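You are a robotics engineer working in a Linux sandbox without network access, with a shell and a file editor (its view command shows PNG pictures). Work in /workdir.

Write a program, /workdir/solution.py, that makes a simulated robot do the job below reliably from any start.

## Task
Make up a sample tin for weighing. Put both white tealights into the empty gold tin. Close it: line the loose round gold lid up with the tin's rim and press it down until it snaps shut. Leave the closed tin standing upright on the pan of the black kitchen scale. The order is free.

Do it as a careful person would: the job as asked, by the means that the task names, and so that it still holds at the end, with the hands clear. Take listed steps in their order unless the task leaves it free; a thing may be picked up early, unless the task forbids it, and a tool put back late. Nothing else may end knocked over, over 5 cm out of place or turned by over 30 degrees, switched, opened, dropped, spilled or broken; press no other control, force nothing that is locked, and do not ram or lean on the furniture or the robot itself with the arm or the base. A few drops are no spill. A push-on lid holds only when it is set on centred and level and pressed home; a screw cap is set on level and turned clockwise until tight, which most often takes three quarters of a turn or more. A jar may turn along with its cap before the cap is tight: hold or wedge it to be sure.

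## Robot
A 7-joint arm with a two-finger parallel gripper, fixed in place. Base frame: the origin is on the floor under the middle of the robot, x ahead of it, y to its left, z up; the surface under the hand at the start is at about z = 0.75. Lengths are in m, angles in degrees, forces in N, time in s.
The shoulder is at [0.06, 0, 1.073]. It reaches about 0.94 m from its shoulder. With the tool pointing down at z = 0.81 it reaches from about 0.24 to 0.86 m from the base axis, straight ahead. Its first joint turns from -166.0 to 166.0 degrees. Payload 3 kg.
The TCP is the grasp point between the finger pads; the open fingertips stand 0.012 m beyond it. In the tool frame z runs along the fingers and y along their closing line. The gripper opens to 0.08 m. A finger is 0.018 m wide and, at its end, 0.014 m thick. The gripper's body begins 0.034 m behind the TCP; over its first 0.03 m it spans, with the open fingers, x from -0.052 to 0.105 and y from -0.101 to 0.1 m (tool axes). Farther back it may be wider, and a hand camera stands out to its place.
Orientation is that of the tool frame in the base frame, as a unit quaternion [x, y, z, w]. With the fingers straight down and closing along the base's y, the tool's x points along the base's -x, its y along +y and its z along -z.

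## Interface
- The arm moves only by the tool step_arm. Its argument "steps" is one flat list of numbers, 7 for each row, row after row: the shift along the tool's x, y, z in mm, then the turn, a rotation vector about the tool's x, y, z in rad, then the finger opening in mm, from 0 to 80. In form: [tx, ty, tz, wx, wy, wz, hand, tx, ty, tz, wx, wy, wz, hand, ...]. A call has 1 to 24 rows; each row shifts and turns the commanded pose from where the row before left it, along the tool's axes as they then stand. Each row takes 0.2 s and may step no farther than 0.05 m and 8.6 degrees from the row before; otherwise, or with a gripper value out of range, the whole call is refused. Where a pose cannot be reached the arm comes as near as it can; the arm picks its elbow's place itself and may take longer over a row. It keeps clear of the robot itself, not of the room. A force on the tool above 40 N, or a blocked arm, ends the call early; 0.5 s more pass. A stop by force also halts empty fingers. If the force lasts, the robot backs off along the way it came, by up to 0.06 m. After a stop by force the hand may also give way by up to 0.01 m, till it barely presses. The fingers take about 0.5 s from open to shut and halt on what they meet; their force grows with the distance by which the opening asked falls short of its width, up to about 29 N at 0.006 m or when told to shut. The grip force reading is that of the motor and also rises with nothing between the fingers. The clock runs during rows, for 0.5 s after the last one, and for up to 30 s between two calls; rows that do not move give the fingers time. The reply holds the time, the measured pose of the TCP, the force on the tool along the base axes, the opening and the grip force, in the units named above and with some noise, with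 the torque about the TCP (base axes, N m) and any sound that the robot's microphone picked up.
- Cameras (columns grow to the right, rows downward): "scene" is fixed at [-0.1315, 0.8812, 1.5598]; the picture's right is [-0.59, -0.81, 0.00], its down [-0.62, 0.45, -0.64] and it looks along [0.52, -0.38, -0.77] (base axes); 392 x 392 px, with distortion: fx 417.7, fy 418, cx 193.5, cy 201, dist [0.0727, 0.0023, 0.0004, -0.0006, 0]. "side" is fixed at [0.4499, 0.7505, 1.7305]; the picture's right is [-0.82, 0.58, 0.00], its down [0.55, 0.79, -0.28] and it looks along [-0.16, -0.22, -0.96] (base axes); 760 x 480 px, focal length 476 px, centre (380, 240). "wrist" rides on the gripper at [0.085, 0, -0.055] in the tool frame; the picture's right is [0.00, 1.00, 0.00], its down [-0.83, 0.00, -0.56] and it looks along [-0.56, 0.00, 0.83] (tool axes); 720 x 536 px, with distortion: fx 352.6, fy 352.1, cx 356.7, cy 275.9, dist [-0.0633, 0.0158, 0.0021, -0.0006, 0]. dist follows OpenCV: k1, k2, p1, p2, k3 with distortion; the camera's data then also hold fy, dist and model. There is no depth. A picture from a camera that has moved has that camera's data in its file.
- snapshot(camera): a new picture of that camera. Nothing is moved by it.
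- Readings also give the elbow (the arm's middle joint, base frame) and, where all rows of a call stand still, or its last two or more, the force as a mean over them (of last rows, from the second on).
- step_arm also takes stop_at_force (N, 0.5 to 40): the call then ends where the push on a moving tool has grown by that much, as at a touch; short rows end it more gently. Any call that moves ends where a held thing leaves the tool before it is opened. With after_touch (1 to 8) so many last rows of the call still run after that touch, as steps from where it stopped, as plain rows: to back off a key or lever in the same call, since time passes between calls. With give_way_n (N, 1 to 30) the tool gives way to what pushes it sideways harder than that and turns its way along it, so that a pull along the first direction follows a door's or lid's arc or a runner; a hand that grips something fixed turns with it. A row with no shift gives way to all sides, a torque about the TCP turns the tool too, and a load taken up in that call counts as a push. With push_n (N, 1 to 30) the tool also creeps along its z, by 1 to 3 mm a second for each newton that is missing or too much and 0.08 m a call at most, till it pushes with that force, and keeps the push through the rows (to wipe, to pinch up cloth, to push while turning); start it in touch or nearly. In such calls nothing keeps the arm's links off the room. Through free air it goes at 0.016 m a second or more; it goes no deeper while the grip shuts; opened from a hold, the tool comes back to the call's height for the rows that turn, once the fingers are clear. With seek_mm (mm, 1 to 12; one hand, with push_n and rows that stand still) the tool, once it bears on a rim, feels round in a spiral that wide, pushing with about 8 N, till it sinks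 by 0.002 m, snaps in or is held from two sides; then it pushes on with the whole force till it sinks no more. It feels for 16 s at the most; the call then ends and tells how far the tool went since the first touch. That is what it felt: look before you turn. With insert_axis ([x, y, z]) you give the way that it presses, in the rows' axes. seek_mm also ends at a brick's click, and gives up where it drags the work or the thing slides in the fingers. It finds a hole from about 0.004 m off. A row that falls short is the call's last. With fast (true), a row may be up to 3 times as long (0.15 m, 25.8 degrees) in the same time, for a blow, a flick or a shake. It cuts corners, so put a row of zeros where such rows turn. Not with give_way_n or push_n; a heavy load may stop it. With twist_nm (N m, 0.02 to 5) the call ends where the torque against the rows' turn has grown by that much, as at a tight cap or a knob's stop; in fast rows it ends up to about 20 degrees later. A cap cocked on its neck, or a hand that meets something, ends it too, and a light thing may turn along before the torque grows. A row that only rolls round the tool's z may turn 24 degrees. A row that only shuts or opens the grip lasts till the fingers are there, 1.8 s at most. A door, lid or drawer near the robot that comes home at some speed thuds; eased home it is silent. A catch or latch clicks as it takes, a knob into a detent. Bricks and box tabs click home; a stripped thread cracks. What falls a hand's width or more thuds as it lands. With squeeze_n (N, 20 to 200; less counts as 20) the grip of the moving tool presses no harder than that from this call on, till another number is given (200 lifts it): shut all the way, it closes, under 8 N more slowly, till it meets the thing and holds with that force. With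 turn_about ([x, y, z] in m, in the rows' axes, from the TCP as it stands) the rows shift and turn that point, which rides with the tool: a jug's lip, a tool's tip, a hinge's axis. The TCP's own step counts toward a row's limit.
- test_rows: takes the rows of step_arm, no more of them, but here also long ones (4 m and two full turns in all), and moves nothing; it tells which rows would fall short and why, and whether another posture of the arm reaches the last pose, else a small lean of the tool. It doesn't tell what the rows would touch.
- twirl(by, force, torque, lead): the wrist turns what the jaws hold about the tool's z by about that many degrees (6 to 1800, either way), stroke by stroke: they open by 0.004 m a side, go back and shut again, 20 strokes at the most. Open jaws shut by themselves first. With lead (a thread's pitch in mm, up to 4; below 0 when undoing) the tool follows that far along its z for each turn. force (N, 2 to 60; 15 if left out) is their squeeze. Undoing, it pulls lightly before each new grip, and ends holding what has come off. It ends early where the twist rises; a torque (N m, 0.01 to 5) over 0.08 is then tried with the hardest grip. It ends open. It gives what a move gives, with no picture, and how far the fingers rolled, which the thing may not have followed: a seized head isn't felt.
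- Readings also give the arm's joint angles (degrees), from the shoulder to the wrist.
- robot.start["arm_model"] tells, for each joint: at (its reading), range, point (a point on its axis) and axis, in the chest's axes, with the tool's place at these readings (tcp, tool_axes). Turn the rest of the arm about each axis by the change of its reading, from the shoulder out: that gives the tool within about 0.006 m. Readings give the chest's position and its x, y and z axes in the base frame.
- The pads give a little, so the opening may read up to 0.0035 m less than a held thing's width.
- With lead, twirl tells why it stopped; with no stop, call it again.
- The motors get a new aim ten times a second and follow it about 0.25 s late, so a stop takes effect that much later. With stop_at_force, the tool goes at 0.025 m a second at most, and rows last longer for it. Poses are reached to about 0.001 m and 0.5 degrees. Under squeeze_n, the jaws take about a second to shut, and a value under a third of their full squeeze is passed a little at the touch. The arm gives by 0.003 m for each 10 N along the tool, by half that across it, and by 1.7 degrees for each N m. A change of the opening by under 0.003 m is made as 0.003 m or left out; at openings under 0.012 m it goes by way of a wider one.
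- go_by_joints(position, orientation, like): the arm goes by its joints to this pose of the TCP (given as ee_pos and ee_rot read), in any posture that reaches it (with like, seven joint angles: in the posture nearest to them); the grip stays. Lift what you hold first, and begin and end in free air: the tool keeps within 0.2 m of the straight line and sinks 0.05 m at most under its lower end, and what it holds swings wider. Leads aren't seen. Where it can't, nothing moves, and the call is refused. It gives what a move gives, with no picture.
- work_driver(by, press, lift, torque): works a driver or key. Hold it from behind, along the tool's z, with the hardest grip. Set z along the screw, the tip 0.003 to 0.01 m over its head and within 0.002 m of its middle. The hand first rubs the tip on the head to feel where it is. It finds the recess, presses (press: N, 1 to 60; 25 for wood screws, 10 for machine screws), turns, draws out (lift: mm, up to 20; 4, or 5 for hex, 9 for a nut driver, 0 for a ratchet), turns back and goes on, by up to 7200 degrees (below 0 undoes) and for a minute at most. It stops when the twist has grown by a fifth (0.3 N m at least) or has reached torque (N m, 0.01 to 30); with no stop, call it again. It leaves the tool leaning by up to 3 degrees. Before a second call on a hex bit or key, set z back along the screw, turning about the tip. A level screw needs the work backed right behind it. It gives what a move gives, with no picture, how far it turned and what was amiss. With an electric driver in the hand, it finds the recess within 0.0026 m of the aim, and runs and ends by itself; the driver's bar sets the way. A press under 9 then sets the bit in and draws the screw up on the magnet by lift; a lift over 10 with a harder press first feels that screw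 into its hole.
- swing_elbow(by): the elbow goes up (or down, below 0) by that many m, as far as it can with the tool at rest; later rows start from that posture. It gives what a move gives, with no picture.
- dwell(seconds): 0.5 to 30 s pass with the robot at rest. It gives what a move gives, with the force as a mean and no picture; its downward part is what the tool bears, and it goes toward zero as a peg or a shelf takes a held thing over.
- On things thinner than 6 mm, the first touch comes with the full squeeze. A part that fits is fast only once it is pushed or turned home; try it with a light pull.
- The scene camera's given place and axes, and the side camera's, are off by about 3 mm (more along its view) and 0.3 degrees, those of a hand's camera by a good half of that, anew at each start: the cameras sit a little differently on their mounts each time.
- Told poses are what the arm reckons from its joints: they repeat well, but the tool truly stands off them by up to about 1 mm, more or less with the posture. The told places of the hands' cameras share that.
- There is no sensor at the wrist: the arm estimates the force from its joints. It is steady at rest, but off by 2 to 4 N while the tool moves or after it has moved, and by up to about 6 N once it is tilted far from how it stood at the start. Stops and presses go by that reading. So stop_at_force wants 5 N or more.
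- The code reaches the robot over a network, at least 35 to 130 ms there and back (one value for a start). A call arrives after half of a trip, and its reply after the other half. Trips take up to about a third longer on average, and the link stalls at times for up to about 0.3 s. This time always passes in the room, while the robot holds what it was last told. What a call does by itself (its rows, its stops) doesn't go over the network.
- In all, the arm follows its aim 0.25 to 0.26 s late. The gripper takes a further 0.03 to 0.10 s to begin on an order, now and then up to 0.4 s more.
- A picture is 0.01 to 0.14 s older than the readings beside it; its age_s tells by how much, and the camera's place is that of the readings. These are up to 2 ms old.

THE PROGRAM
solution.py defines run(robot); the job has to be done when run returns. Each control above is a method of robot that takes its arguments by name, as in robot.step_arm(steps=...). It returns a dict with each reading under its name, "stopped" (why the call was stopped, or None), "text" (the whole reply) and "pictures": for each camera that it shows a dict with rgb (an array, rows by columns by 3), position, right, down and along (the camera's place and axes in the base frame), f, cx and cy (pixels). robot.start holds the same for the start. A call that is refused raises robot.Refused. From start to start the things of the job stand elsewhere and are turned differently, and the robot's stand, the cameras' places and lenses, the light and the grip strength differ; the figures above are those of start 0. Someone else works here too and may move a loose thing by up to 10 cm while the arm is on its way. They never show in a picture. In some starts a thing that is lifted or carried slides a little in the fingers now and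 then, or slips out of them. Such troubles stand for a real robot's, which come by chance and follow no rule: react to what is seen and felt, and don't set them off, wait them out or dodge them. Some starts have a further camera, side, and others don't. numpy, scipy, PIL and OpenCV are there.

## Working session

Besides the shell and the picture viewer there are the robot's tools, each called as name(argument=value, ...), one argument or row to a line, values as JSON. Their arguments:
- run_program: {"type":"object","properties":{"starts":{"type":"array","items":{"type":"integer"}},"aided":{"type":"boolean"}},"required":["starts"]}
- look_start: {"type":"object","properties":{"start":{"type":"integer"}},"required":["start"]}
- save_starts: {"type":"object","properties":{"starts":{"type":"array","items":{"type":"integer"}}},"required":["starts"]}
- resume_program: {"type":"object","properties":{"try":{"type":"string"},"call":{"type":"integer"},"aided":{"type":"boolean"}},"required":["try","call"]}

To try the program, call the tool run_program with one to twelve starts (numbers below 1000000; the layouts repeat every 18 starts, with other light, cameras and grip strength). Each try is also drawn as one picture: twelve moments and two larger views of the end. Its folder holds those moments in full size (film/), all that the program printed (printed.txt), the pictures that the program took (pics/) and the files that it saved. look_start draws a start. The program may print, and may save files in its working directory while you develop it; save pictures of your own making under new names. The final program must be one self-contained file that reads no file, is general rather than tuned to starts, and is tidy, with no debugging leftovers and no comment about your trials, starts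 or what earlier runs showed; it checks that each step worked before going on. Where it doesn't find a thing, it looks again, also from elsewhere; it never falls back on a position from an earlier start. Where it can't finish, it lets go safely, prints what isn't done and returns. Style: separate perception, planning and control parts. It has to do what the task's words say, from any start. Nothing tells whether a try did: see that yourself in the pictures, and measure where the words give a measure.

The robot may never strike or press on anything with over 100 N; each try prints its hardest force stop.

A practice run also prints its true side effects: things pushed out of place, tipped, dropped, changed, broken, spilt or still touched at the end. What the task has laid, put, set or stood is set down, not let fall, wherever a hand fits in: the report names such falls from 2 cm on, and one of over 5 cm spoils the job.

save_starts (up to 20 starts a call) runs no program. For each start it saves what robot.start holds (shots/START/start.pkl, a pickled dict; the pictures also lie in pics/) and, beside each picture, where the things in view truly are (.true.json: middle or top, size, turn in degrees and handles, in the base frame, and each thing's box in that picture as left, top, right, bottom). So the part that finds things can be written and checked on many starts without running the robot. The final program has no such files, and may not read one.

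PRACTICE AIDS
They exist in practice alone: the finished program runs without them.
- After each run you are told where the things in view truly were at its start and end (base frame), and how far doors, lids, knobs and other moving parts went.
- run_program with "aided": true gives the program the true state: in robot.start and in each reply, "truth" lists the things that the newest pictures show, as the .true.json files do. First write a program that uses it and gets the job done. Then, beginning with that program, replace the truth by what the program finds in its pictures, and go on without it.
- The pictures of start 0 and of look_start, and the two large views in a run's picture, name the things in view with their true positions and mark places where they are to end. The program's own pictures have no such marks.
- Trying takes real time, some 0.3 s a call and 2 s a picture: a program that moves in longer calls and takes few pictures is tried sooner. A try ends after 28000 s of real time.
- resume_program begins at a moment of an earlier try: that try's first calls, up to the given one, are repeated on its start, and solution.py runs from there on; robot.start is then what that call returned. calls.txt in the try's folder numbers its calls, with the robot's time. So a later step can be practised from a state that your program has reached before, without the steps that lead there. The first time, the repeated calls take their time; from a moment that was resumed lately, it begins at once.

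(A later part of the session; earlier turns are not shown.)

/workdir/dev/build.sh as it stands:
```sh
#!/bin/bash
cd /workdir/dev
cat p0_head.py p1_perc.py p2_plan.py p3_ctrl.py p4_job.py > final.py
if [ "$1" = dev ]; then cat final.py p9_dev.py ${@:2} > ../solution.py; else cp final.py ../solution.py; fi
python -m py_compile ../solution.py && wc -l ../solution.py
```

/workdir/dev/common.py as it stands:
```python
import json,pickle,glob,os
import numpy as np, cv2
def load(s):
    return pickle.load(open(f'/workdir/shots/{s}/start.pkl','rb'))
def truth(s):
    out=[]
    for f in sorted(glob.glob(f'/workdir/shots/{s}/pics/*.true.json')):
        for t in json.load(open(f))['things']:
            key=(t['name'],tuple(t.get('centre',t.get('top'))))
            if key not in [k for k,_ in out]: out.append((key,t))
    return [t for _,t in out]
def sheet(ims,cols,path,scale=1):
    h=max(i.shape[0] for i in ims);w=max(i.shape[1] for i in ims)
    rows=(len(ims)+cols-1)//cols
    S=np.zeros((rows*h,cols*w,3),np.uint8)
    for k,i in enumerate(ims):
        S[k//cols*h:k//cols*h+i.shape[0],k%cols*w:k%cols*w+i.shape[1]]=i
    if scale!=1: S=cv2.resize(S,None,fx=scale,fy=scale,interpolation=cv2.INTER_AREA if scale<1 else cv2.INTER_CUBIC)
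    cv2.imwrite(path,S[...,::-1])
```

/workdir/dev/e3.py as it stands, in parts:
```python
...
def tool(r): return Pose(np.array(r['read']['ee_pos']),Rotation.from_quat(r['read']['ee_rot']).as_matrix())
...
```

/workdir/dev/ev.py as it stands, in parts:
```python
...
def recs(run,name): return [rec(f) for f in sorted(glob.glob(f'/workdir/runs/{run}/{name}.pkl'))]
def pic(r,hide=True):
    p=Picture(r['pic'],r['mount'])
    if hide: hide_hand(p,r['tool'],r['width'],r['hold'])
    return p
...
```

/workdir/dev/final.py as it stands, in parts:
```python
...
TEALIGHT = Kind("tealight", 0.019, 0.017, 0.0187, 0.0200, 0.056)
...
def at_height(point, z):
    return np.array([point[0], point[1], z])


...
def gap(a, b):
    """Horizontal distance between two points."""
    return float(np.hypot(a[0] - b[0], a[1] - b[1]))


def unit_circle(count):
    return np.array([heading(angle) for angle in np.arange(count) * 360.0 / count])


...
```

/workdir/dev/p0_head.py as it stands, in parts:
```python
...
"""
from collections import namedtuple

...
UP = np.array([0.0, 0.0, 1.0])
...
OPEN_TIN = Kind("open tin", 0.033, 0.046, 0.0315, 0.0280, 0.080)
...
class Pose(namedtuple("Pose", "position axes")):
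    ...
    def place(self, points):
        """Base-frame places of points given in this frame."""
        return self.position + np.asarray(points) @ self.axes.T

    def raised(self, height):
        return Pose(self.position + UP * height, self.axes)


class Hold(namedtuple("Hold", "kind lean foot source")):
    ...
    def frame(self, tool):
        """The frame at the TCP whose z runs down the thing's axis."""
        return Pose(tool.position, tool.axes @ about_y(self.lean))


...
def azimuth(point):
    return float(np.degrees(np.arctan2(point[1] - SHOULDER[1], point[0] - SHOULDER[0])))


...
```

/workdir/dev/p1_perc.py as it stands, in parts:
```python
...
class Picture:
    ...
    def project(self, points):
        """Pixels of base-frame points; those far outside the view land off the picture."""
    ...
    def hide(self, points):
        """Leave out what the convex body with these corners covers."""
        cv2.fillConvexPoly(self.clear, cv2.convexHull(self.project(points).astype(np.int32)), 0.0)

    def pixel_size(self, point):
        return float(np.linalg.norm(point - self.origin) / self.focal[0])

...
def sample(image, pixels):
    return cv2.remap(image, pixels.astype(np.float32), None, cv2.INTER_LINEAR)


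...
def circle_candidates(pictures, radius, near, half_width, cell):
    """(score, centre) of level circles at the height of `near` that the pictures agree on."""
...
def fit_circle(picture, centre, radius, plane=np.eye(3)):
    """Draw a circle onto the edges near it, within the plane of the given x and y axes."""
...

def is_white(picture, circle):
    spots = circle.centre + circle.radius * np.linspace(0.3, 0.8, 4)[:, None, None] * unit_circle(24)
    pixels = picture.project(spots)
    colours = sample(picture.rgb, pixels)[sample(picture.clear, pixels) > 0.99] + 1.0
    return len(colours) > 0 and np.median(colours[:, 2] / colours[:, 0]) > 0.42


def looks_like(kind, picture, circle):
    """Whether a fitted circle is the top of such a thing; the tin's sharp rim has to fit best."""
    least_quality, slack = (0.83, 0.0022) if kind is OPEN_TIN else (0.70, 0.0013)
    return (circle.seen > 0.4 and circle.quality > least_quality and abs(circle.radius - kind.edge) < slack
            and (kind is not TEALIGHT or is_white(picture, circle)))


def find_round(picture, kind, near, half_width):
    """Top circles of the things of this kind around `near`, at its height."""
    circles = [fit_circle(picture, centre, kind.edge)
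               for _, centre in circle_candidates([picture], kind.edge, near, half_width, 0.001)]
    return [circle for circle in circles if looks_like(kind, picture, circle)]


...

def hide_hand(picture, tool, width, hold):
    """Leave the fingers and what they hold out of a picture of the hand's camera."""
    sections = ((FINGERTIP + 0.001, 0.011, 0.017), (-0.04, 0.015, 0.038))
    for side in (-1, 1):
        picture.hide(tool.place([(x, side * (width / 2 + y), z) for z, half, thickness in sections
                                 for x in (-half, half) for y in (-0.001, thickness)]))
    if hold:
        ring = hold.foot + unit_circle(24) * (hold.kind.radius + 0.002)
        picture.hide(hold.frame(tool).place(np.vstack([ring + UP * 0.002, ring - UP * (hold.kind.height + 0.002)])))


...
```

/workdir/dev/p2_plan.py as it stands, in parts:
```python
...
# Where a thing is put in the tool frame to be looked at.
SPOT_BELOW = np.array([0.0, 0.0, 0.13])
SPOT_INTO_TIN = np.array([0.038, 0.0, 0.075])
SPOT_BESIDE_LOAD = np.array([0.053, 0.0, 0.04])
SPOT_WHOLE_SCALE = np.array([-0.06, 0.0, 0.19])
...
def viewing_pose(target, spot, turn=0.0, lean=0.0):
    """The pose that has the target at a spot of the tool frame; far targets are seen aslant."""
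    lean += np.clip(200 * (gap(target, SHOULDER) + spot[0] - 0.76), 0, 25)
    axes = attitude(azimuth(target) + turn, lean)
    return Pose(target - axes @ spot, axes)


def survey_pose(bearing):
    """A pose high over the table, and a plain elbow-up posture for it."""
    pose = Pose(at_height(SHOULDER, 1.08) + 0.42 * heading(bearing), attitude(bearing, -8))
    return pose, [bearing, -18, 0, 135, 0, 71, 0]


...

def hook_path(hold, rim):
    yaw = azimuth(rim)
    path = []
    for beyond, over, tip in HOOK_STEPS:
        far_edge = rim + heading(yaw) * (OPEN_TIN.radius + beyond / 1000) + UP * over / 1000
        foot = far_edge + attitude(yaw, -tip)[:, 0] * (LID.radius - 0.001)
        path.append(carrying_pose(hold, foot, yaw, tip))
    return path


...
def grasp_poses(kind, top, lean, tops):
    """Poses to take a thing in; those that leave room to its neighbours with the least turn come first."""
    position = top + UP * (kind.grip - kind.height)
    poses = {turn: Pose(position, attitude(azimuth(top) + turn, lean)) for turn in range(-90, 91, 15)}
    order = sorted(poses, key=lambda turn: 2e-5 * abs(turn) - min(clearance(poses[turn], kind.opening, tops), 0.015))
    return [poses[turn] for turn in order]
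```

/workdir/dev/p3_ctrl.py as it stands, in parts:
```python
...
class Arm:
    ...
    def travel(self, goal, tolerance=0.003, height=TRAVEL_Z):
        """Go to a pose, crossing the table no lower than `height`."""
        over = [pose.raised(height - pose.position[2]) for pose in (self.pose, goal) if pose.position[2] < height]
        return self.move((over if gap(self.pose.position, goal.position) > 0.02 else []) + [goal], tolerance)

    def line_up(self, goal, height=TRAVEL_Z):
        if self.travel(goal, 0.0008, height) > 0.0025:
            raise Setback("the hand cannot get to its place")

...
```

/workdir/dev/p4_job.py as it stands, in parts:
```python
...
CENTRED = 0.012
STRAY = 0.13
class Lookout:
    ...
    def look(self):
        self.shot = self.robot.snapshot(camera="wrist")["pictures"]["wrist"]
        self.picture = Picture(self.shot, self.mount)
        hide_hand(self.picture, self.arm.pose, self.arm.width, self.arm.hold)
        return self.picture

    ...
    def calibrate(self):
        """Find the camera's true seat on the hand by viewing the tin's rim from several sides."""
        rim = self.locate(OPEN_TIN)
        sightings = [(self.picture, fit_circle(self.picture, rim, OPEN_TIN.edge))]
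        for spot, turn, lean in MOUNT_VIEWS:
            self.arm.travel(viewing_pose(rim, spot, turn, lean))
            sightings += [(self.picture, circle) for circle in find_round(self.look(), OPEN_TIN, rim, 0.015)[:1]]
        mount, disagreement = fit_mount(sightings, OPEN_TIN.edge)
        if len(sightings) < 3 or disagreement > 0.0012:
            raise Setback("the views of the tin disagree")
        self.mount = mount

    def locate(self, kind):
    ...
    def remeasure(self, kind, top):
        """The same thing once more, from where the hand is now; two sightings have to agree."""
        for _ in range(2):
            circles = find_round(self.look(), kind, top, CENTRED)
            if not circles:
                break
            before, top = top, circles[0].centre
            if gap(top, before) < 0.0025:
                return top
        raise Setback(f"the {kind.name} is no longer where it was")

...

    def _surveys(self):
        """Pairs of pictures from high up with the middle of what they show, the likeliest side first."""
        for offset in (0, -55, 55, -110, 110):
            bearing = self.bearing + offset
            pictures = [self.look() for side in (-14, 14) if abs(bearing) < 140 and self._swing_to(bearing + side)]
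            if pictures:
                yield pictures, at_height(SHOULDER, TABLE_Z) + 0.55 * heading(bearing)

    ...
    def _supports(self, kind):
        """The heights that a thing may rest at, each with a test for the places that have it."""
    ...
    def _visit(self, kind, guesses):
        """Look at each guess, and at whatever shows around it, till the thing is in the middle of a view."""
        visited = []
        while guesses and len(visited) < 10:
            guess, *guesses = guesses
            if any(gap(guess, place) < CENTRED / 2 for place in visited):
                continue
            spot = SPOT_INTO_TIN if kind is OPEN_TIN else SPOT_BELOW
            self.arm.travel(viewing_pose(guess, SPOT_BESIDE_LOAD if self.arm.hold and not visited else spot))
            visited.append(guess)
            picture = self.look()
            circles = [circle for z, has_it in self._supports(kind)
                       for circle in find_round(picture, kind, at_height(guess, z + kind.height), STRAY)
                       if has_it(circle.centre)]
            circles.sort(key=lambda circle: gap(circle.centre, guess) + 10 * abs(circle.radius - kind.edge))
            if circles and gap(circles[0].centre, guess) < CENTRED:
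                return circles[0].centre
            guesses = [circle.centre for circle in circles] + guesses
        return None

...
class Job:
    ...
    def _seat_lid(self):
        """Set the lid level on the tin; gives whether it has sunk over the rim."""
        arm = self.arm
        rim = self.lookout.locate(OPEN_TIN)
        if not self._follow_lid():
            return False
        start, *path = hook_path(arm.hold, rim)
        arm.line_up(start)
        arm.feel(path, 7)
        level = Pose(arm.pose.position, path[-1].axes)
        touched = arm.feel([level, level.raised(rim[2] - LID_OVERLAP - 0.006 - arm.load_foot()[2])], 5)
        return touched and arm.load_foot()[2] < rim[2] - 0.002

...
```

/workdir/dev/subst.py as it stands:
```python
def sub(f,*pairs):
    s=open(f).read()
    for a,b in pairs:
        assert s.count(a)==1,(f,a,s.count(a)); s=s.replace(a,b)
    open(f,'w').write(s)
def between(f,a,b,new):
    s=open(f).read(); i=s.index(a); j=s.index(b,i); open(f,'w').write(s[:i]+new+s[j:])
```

View /workdir/dev/a.png

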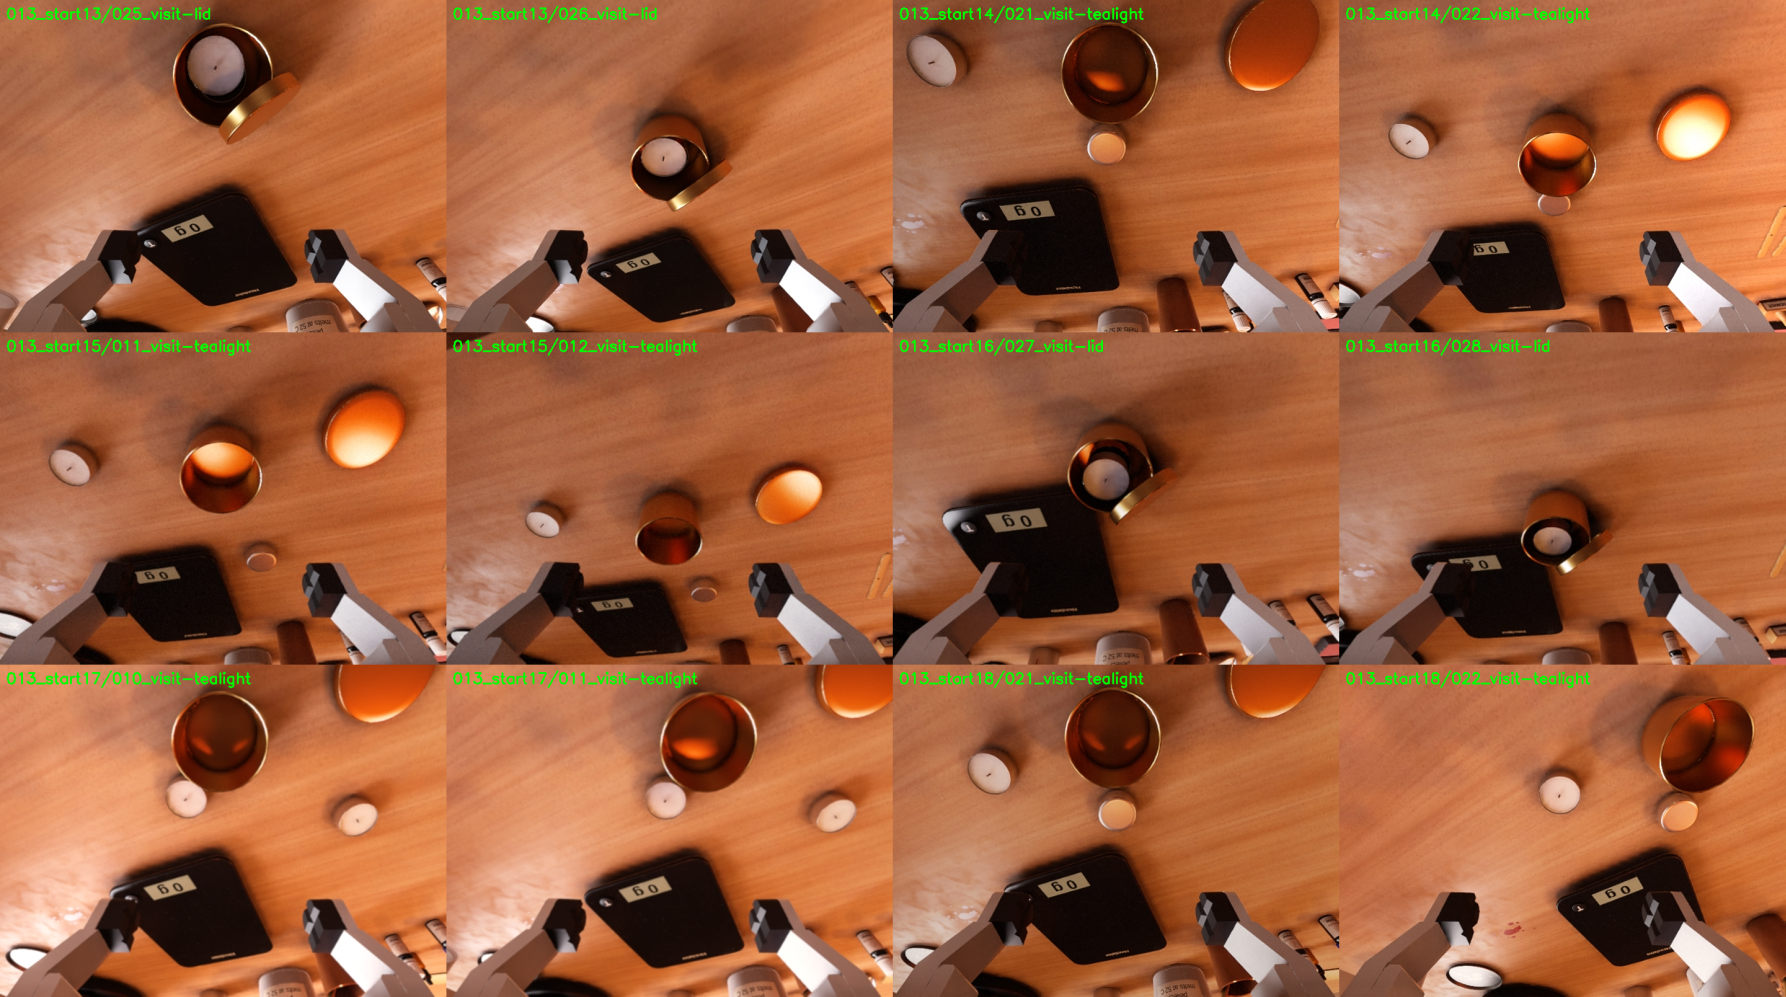

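```bash
cd /workdir/dev; cat > e9.py <<'E'
from ev import *
ims=[]
for r in recs('013_start1[458]','*'):
    for t in r['truth']:
        if t['name']=='tealight' and t['tilt']>170 and (gap(t['centre'],r['pos'])<0.07 or (r['who'][0]=='surveys' and len(ims)%5==0)):
            p=pic(r); q=at_height(t['centre'],0.767); c=circle_candidates([p],TEALIGHT.edge,q,0.01,0.001)
            if not c: print(r['tag'],'none'); continue
            f=fit_circle(p,c[0][1],TEALIGHT.edge); spots=p.project(f.centre+f.radius*np.linspace(0.3,0.8,4)[:,None,None]*unit_circle(24)); col=sample(p.rgb,spots).reshape(-1,3)+1
            if f.seen<0.7: continue
            print(r['tag'],round(c[0][0],2),(f.centre-q)[:2]*1000,np.array([f.radius*1000,f.quality,f.seen,np.median(col[:,2]/col[:,0])]))
            u=p.project(q); ims.append(cv2.resize(cv2.getRectSubPix(r['pic']['rgb'],(110,110),tuple(u)),None,fx=2,fy=2))
sheet(ims[:24],8,'a.png')
E
python e9.py | head -40
```

```text
013_start14/014_visit-opentin 0.43 [-0.64  0.44] [18.33  0.93  1.    0.36]
013_start14/015_visit-tealight 0.41 [-0.34 -0.72] [18.44  0.8   1.    0.37]
013_start14/017_visit-tealight 0.45 [-0.89 -1.12] [18.44  0.82  1.    0.31]
013_start14/020_visit-opentin 0.46 [-0.24  0.02] [18.33  0.96  1.    0.36]
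013_start14/021_visit-tealight 0.45 [-0.95 -0.9 ] [18.35  0.8   1.    0.35]
013_start14/023_visit-tealight 0.51 [-1.05 -0.09] [18.65  0.95  1.    0.29]
013_start14/024_visit-tealight 0.38 [-0.67 -1.24] [18.46  0.78  1.    0.37]
013_start14/026_visit-tealight 0.43 [-0.74 -0.84] [18.4   0.82  1.    0.33]
013_start14/029_visit-tealight 0.43 [-0.73 -1.08] [18.43  0.81  1.    0.33]
013_start14/034_visit-opentin 0.41 [-0.4  -0.61] [18.28  0.97  1.    0.36]
013_start14/035_visit-tealight 0.43 [-0.67 -0.84] [18.38  0.78  1.    0.35]
013_start14/037_visit-tealight 0.49 [-0.94 -0.34] [18.69  0.89  1.    0.29]
013_start14/040_visit-tealight 0.43 [-0.28  0.26] [18.51  0.85  1.    0.32]
013_start14/043_visit-tealight 0.43 [-1.24 -1.4 ] [18.39  0.87  1.    0.31]
013_start14/046_visit-opentin 0.39 [-0.45 -0.44] [18.25  0.94  1.    0.36]
013_start14/047_visit-tealight 0.42 [-0.62 -0.71] [18.37  0.8   1.    0.34]
013_start14/049_visit-tealight 0.48 [-1.01 -0.53] [18.61  0.94  1.    0.29]
013_start14/052_visit-tealight 0.44 [-0.28 -0.24] [18.5   0.75  1.    0.32]
013_start15/024_visit-tealight 0.52 [-2.09 -0.93] [18.62  0.86  1.    0.29]
013_start15/038_visit-tealight 0.53 [-2.05 -0.79] [18.62  0.9   1.    0.29]
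013_start15/039_surveys none
013_start15/040_surveys 0.6 [-0.69 -1.18] [18.25  0.98  1.    0.31]
013_start18/014_visit-opentin 0.47 [ 0.97 -0.84] [18.32  0.91  1.    0.42]
013_start18/016_visit-tealight 0.43 [ 0.54 -0.76] [18.5   0.89  1.    0.33]
013_start18/020_visit-opentin 0.46 [ 0.96 -0.67] [18.35  0.93  1.    0.42]
013_start18/021_visit-tealight 0.43 [ 0.7 -1.3] [18.38  0.8   1.    0.42]
013_start18/026_visit-opentin 0.48 [1.14 0.16] [18.34  0.96  1.    0.42]
013_start18/028_visit-tealight 0.48 [ 0.84 -0.9 ] [18.54  0.89  1.    0.33]
013_start18/032_visit-tealight 0.42 [ 0.54 -0.89] [18.45  0.88  1.    0.34]
013_start18/037_visit-opentin 0.43 [ 0.41 -1.27] [18.26  0.94  1.    0.42]
013_start18/039_visit-tealight 0.46 [ 0.39 -1.42] [18.48  0.95  1.    0.33]
013_start18/041_surveys 0.47 [ 0.78 -2.95] [18.49  0.86  1.    0.38]
013_start18/043_visit-tealight 0.42 [ 0.55 -1.09] [18.44  0.84  1.    0.36]
```

View /workdir/dev/a.png

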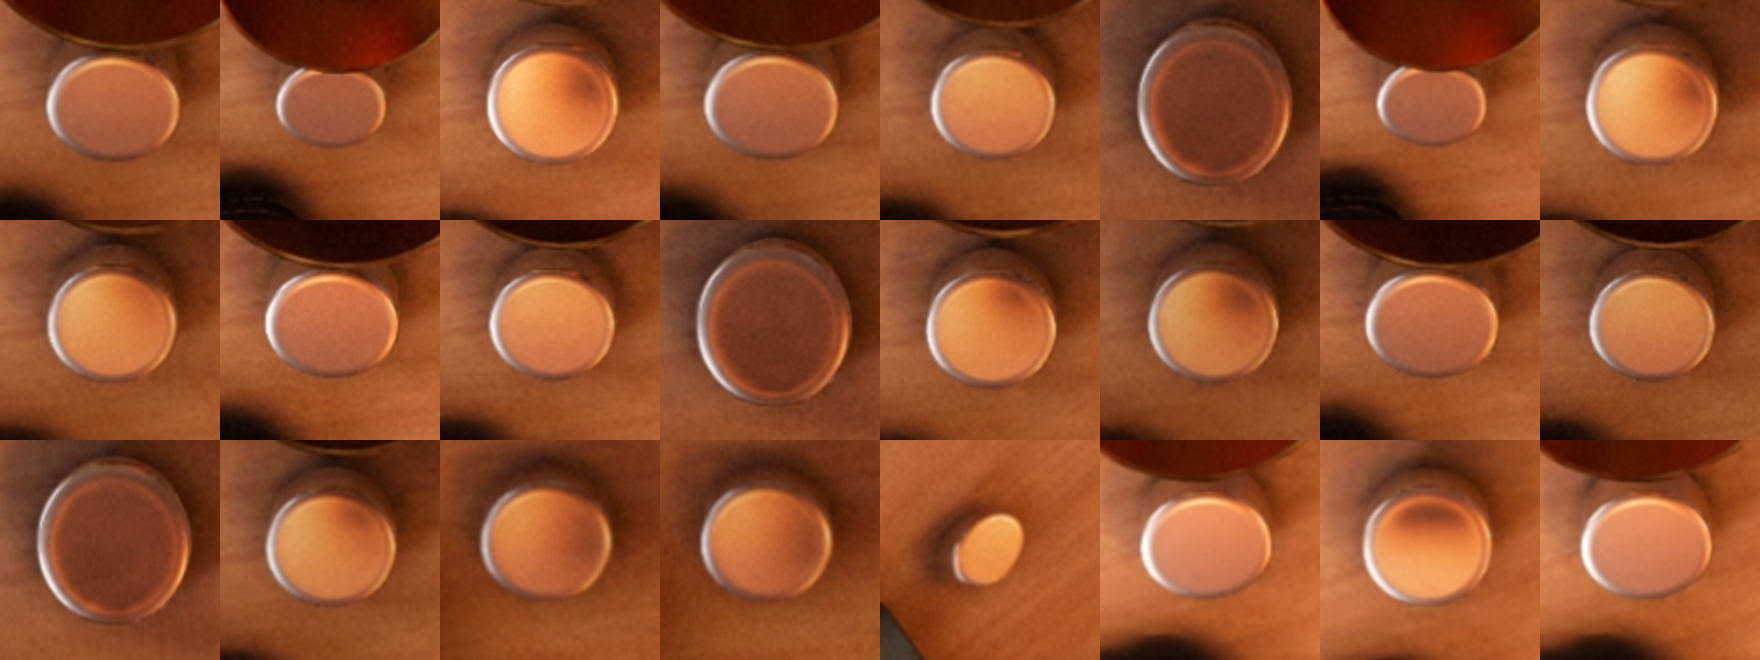

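```bash
cd /workdir/dev; python - <<'E'
from subst import *
sub('p1_perc.py',
('''def is_white(picture, circle):
''','''def is_pale(picture, circle):
    """Whether a circle's inside is white or bare metal, rather than gold or strongly coloured."""
'''),("colours[:, 0]) > 0.42","colours[:, 0]) > 0.2"),("or is_white(","or is_pale("),
('''    def pixel_size(''','''    def without(self, bodies):
        """A copy that leaves out these bodies as well."""
        picture = copy.copy(self)
        picture.clear = self.clear.copy()
        for points in bodies:
            picture.hide(points)
        return picture

    def pixel_size('''),
('''        ring = hold.foot + unit_circle(24) * (hold.kind.radius + 0.002)
        picture.hide(hold.frame(tool).place(np.vstack([ring + UP * 0.002, ring - UP * (hold.kind.height + 0.002)])))
''','''        picture.hide(hold.frame(tool).place(cylinder(hold.kind, hold.foot)))
'''),
('''def hide_hand(''','''def cylinder(kind, end):
    """Corners of a body just round a thing that reaches from `end` toward lower z."""
    ring = end + unit_circle(24) * (kind.radius + 0.002)
    return np.vstack([ring + UP * 0.002, ring - UP * (kind.height + 0.002)])


def hide_hand('''),
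("circle.seen > 0.4 and","circle.seen > 0.35 and"))
sub('p0_head.py',("from collections","import copy\nfrom collections"),
('''    def raised(self''','''    def yaw(self):
        """The way that the hand's camera faces."""
        return float(np.degrees(np.arctan2(-self.axes[0, 1], self.axes[1, 1])))

    def raised(self'''))
sub('p2_plan.py',
("SPOT_BELOW = np.array([0.0, 0.0, 0.13])","SPOT_BELOW = np.array([0.01, 0.0, 0.13])"),
("SPOT_BESIDE_LOAD = np.array([0.053, 0.0, 0.04])","SPOT_UNDER_TEALIGHT = np.array([0.0, 0.0, 0.04])\nSPOT_BESIDE_LID = np.array([0.045, 0.065, 0.045])"),
('''def survey_pose(''','''def loaded_viewing_pose(hold, tool, rim):
    """A low view of the tin from which the load, should it slip, lands in the tin or clear of it."""
    if hold.kind is TEALIGHT:
        return viewing_pose(rim, SPOT_UNDER_TEALIGHT, lean=hold.lean)
    poses = {(side, turn): viewing_pose(rim, SPOT_BESIDE_LID * (1, side, 1), turn, hold.lean)
             for side in (-1, 1) for turn in range(-90, 91, 15)}
    return poses[min(poses, key=lambda way: gap(poses[way].position, tool.position) + 2e-4 * abs(way[1]))]


def survey_pose('''),
('''def hook_path(hold, rim):
    yaw = azimuth(rim)
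''','''def hook_path(hold, rim, yaw):
'''),
("range(-90, 91, 15)}\n    order","range(-120, 121, 15)}\n    order"))
sub('p4_job.py',
("hook_path(arm.hold, rim)","hook_path(arm.hold, rim, arm.pose.yaw())"),
("arm.line_up(start)","arm.line_up(start, height=start.position[2])"),
('''            spot = SPOT_INTO_TIN if kind is OPEN_TIN else SPOT_BELOW
            self.arm.travel(viewing_pose(guess, SPOT_BESIDE_LOAD if self.arm.hold and not visited else spot))
            visited.append(guess)
            picture = self.look()
            circles = [circle for z, has_it in self._supports(kind)
                       for circle in find_round(picture, kind, at_height(guess, z + kind.height), STRAY)
                       if has_it(circle.centre)]
''','''            if self.arm.hold and not visited:
                self.arm.travel(loaded_viewing_pose(self.arm.hold, self.arm.pose, guess))
            else:
                self.arm.travel(viewing_pose(guess, SPOT_INTO_TIN if kind is OPEN_TIN else SPOT_BELOW))
            visited.append(guess)
            self.look()
            circles = []
            for z, has_it in self._supports(kind):
                near = at_height(guess, z + kind.height)
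                circles += [circle for circle in find_round(self._view_of(near), kind, near, STRAY) if has_it(circle.centre)]
'''),
('''            circles = find_round(self.look(), kind, top, CENTRED)
            if not circles:
''','''            self.look()
            if fit_circle(self._view_of(top), top, kind.edge).seen < 0.6:
                return top
            circles = find_round(self._view_of(top), kind, top, CENTRED)
            if not circles:
'''),
('''from where the hand is now; two sightings have to agree."""''','''from where the hand is now; unless it is hidden, two sightings must agree."""'''),
('''    def _surveys(''','''    def _view_of(self, top):
        """The last picture without what the open tin covers, if a thing at this height is lower than it."""
        rims = [rim for rim in self.places[OPEN_TIN] if rim[2] > top[2] + 0.005]
        return self.picture.without(cylinder(OPEN_TIN, rim) for rim in rims)

    def _surveys('''))
E
./build.sh dev
```

```text
1114 ../solution.py
```

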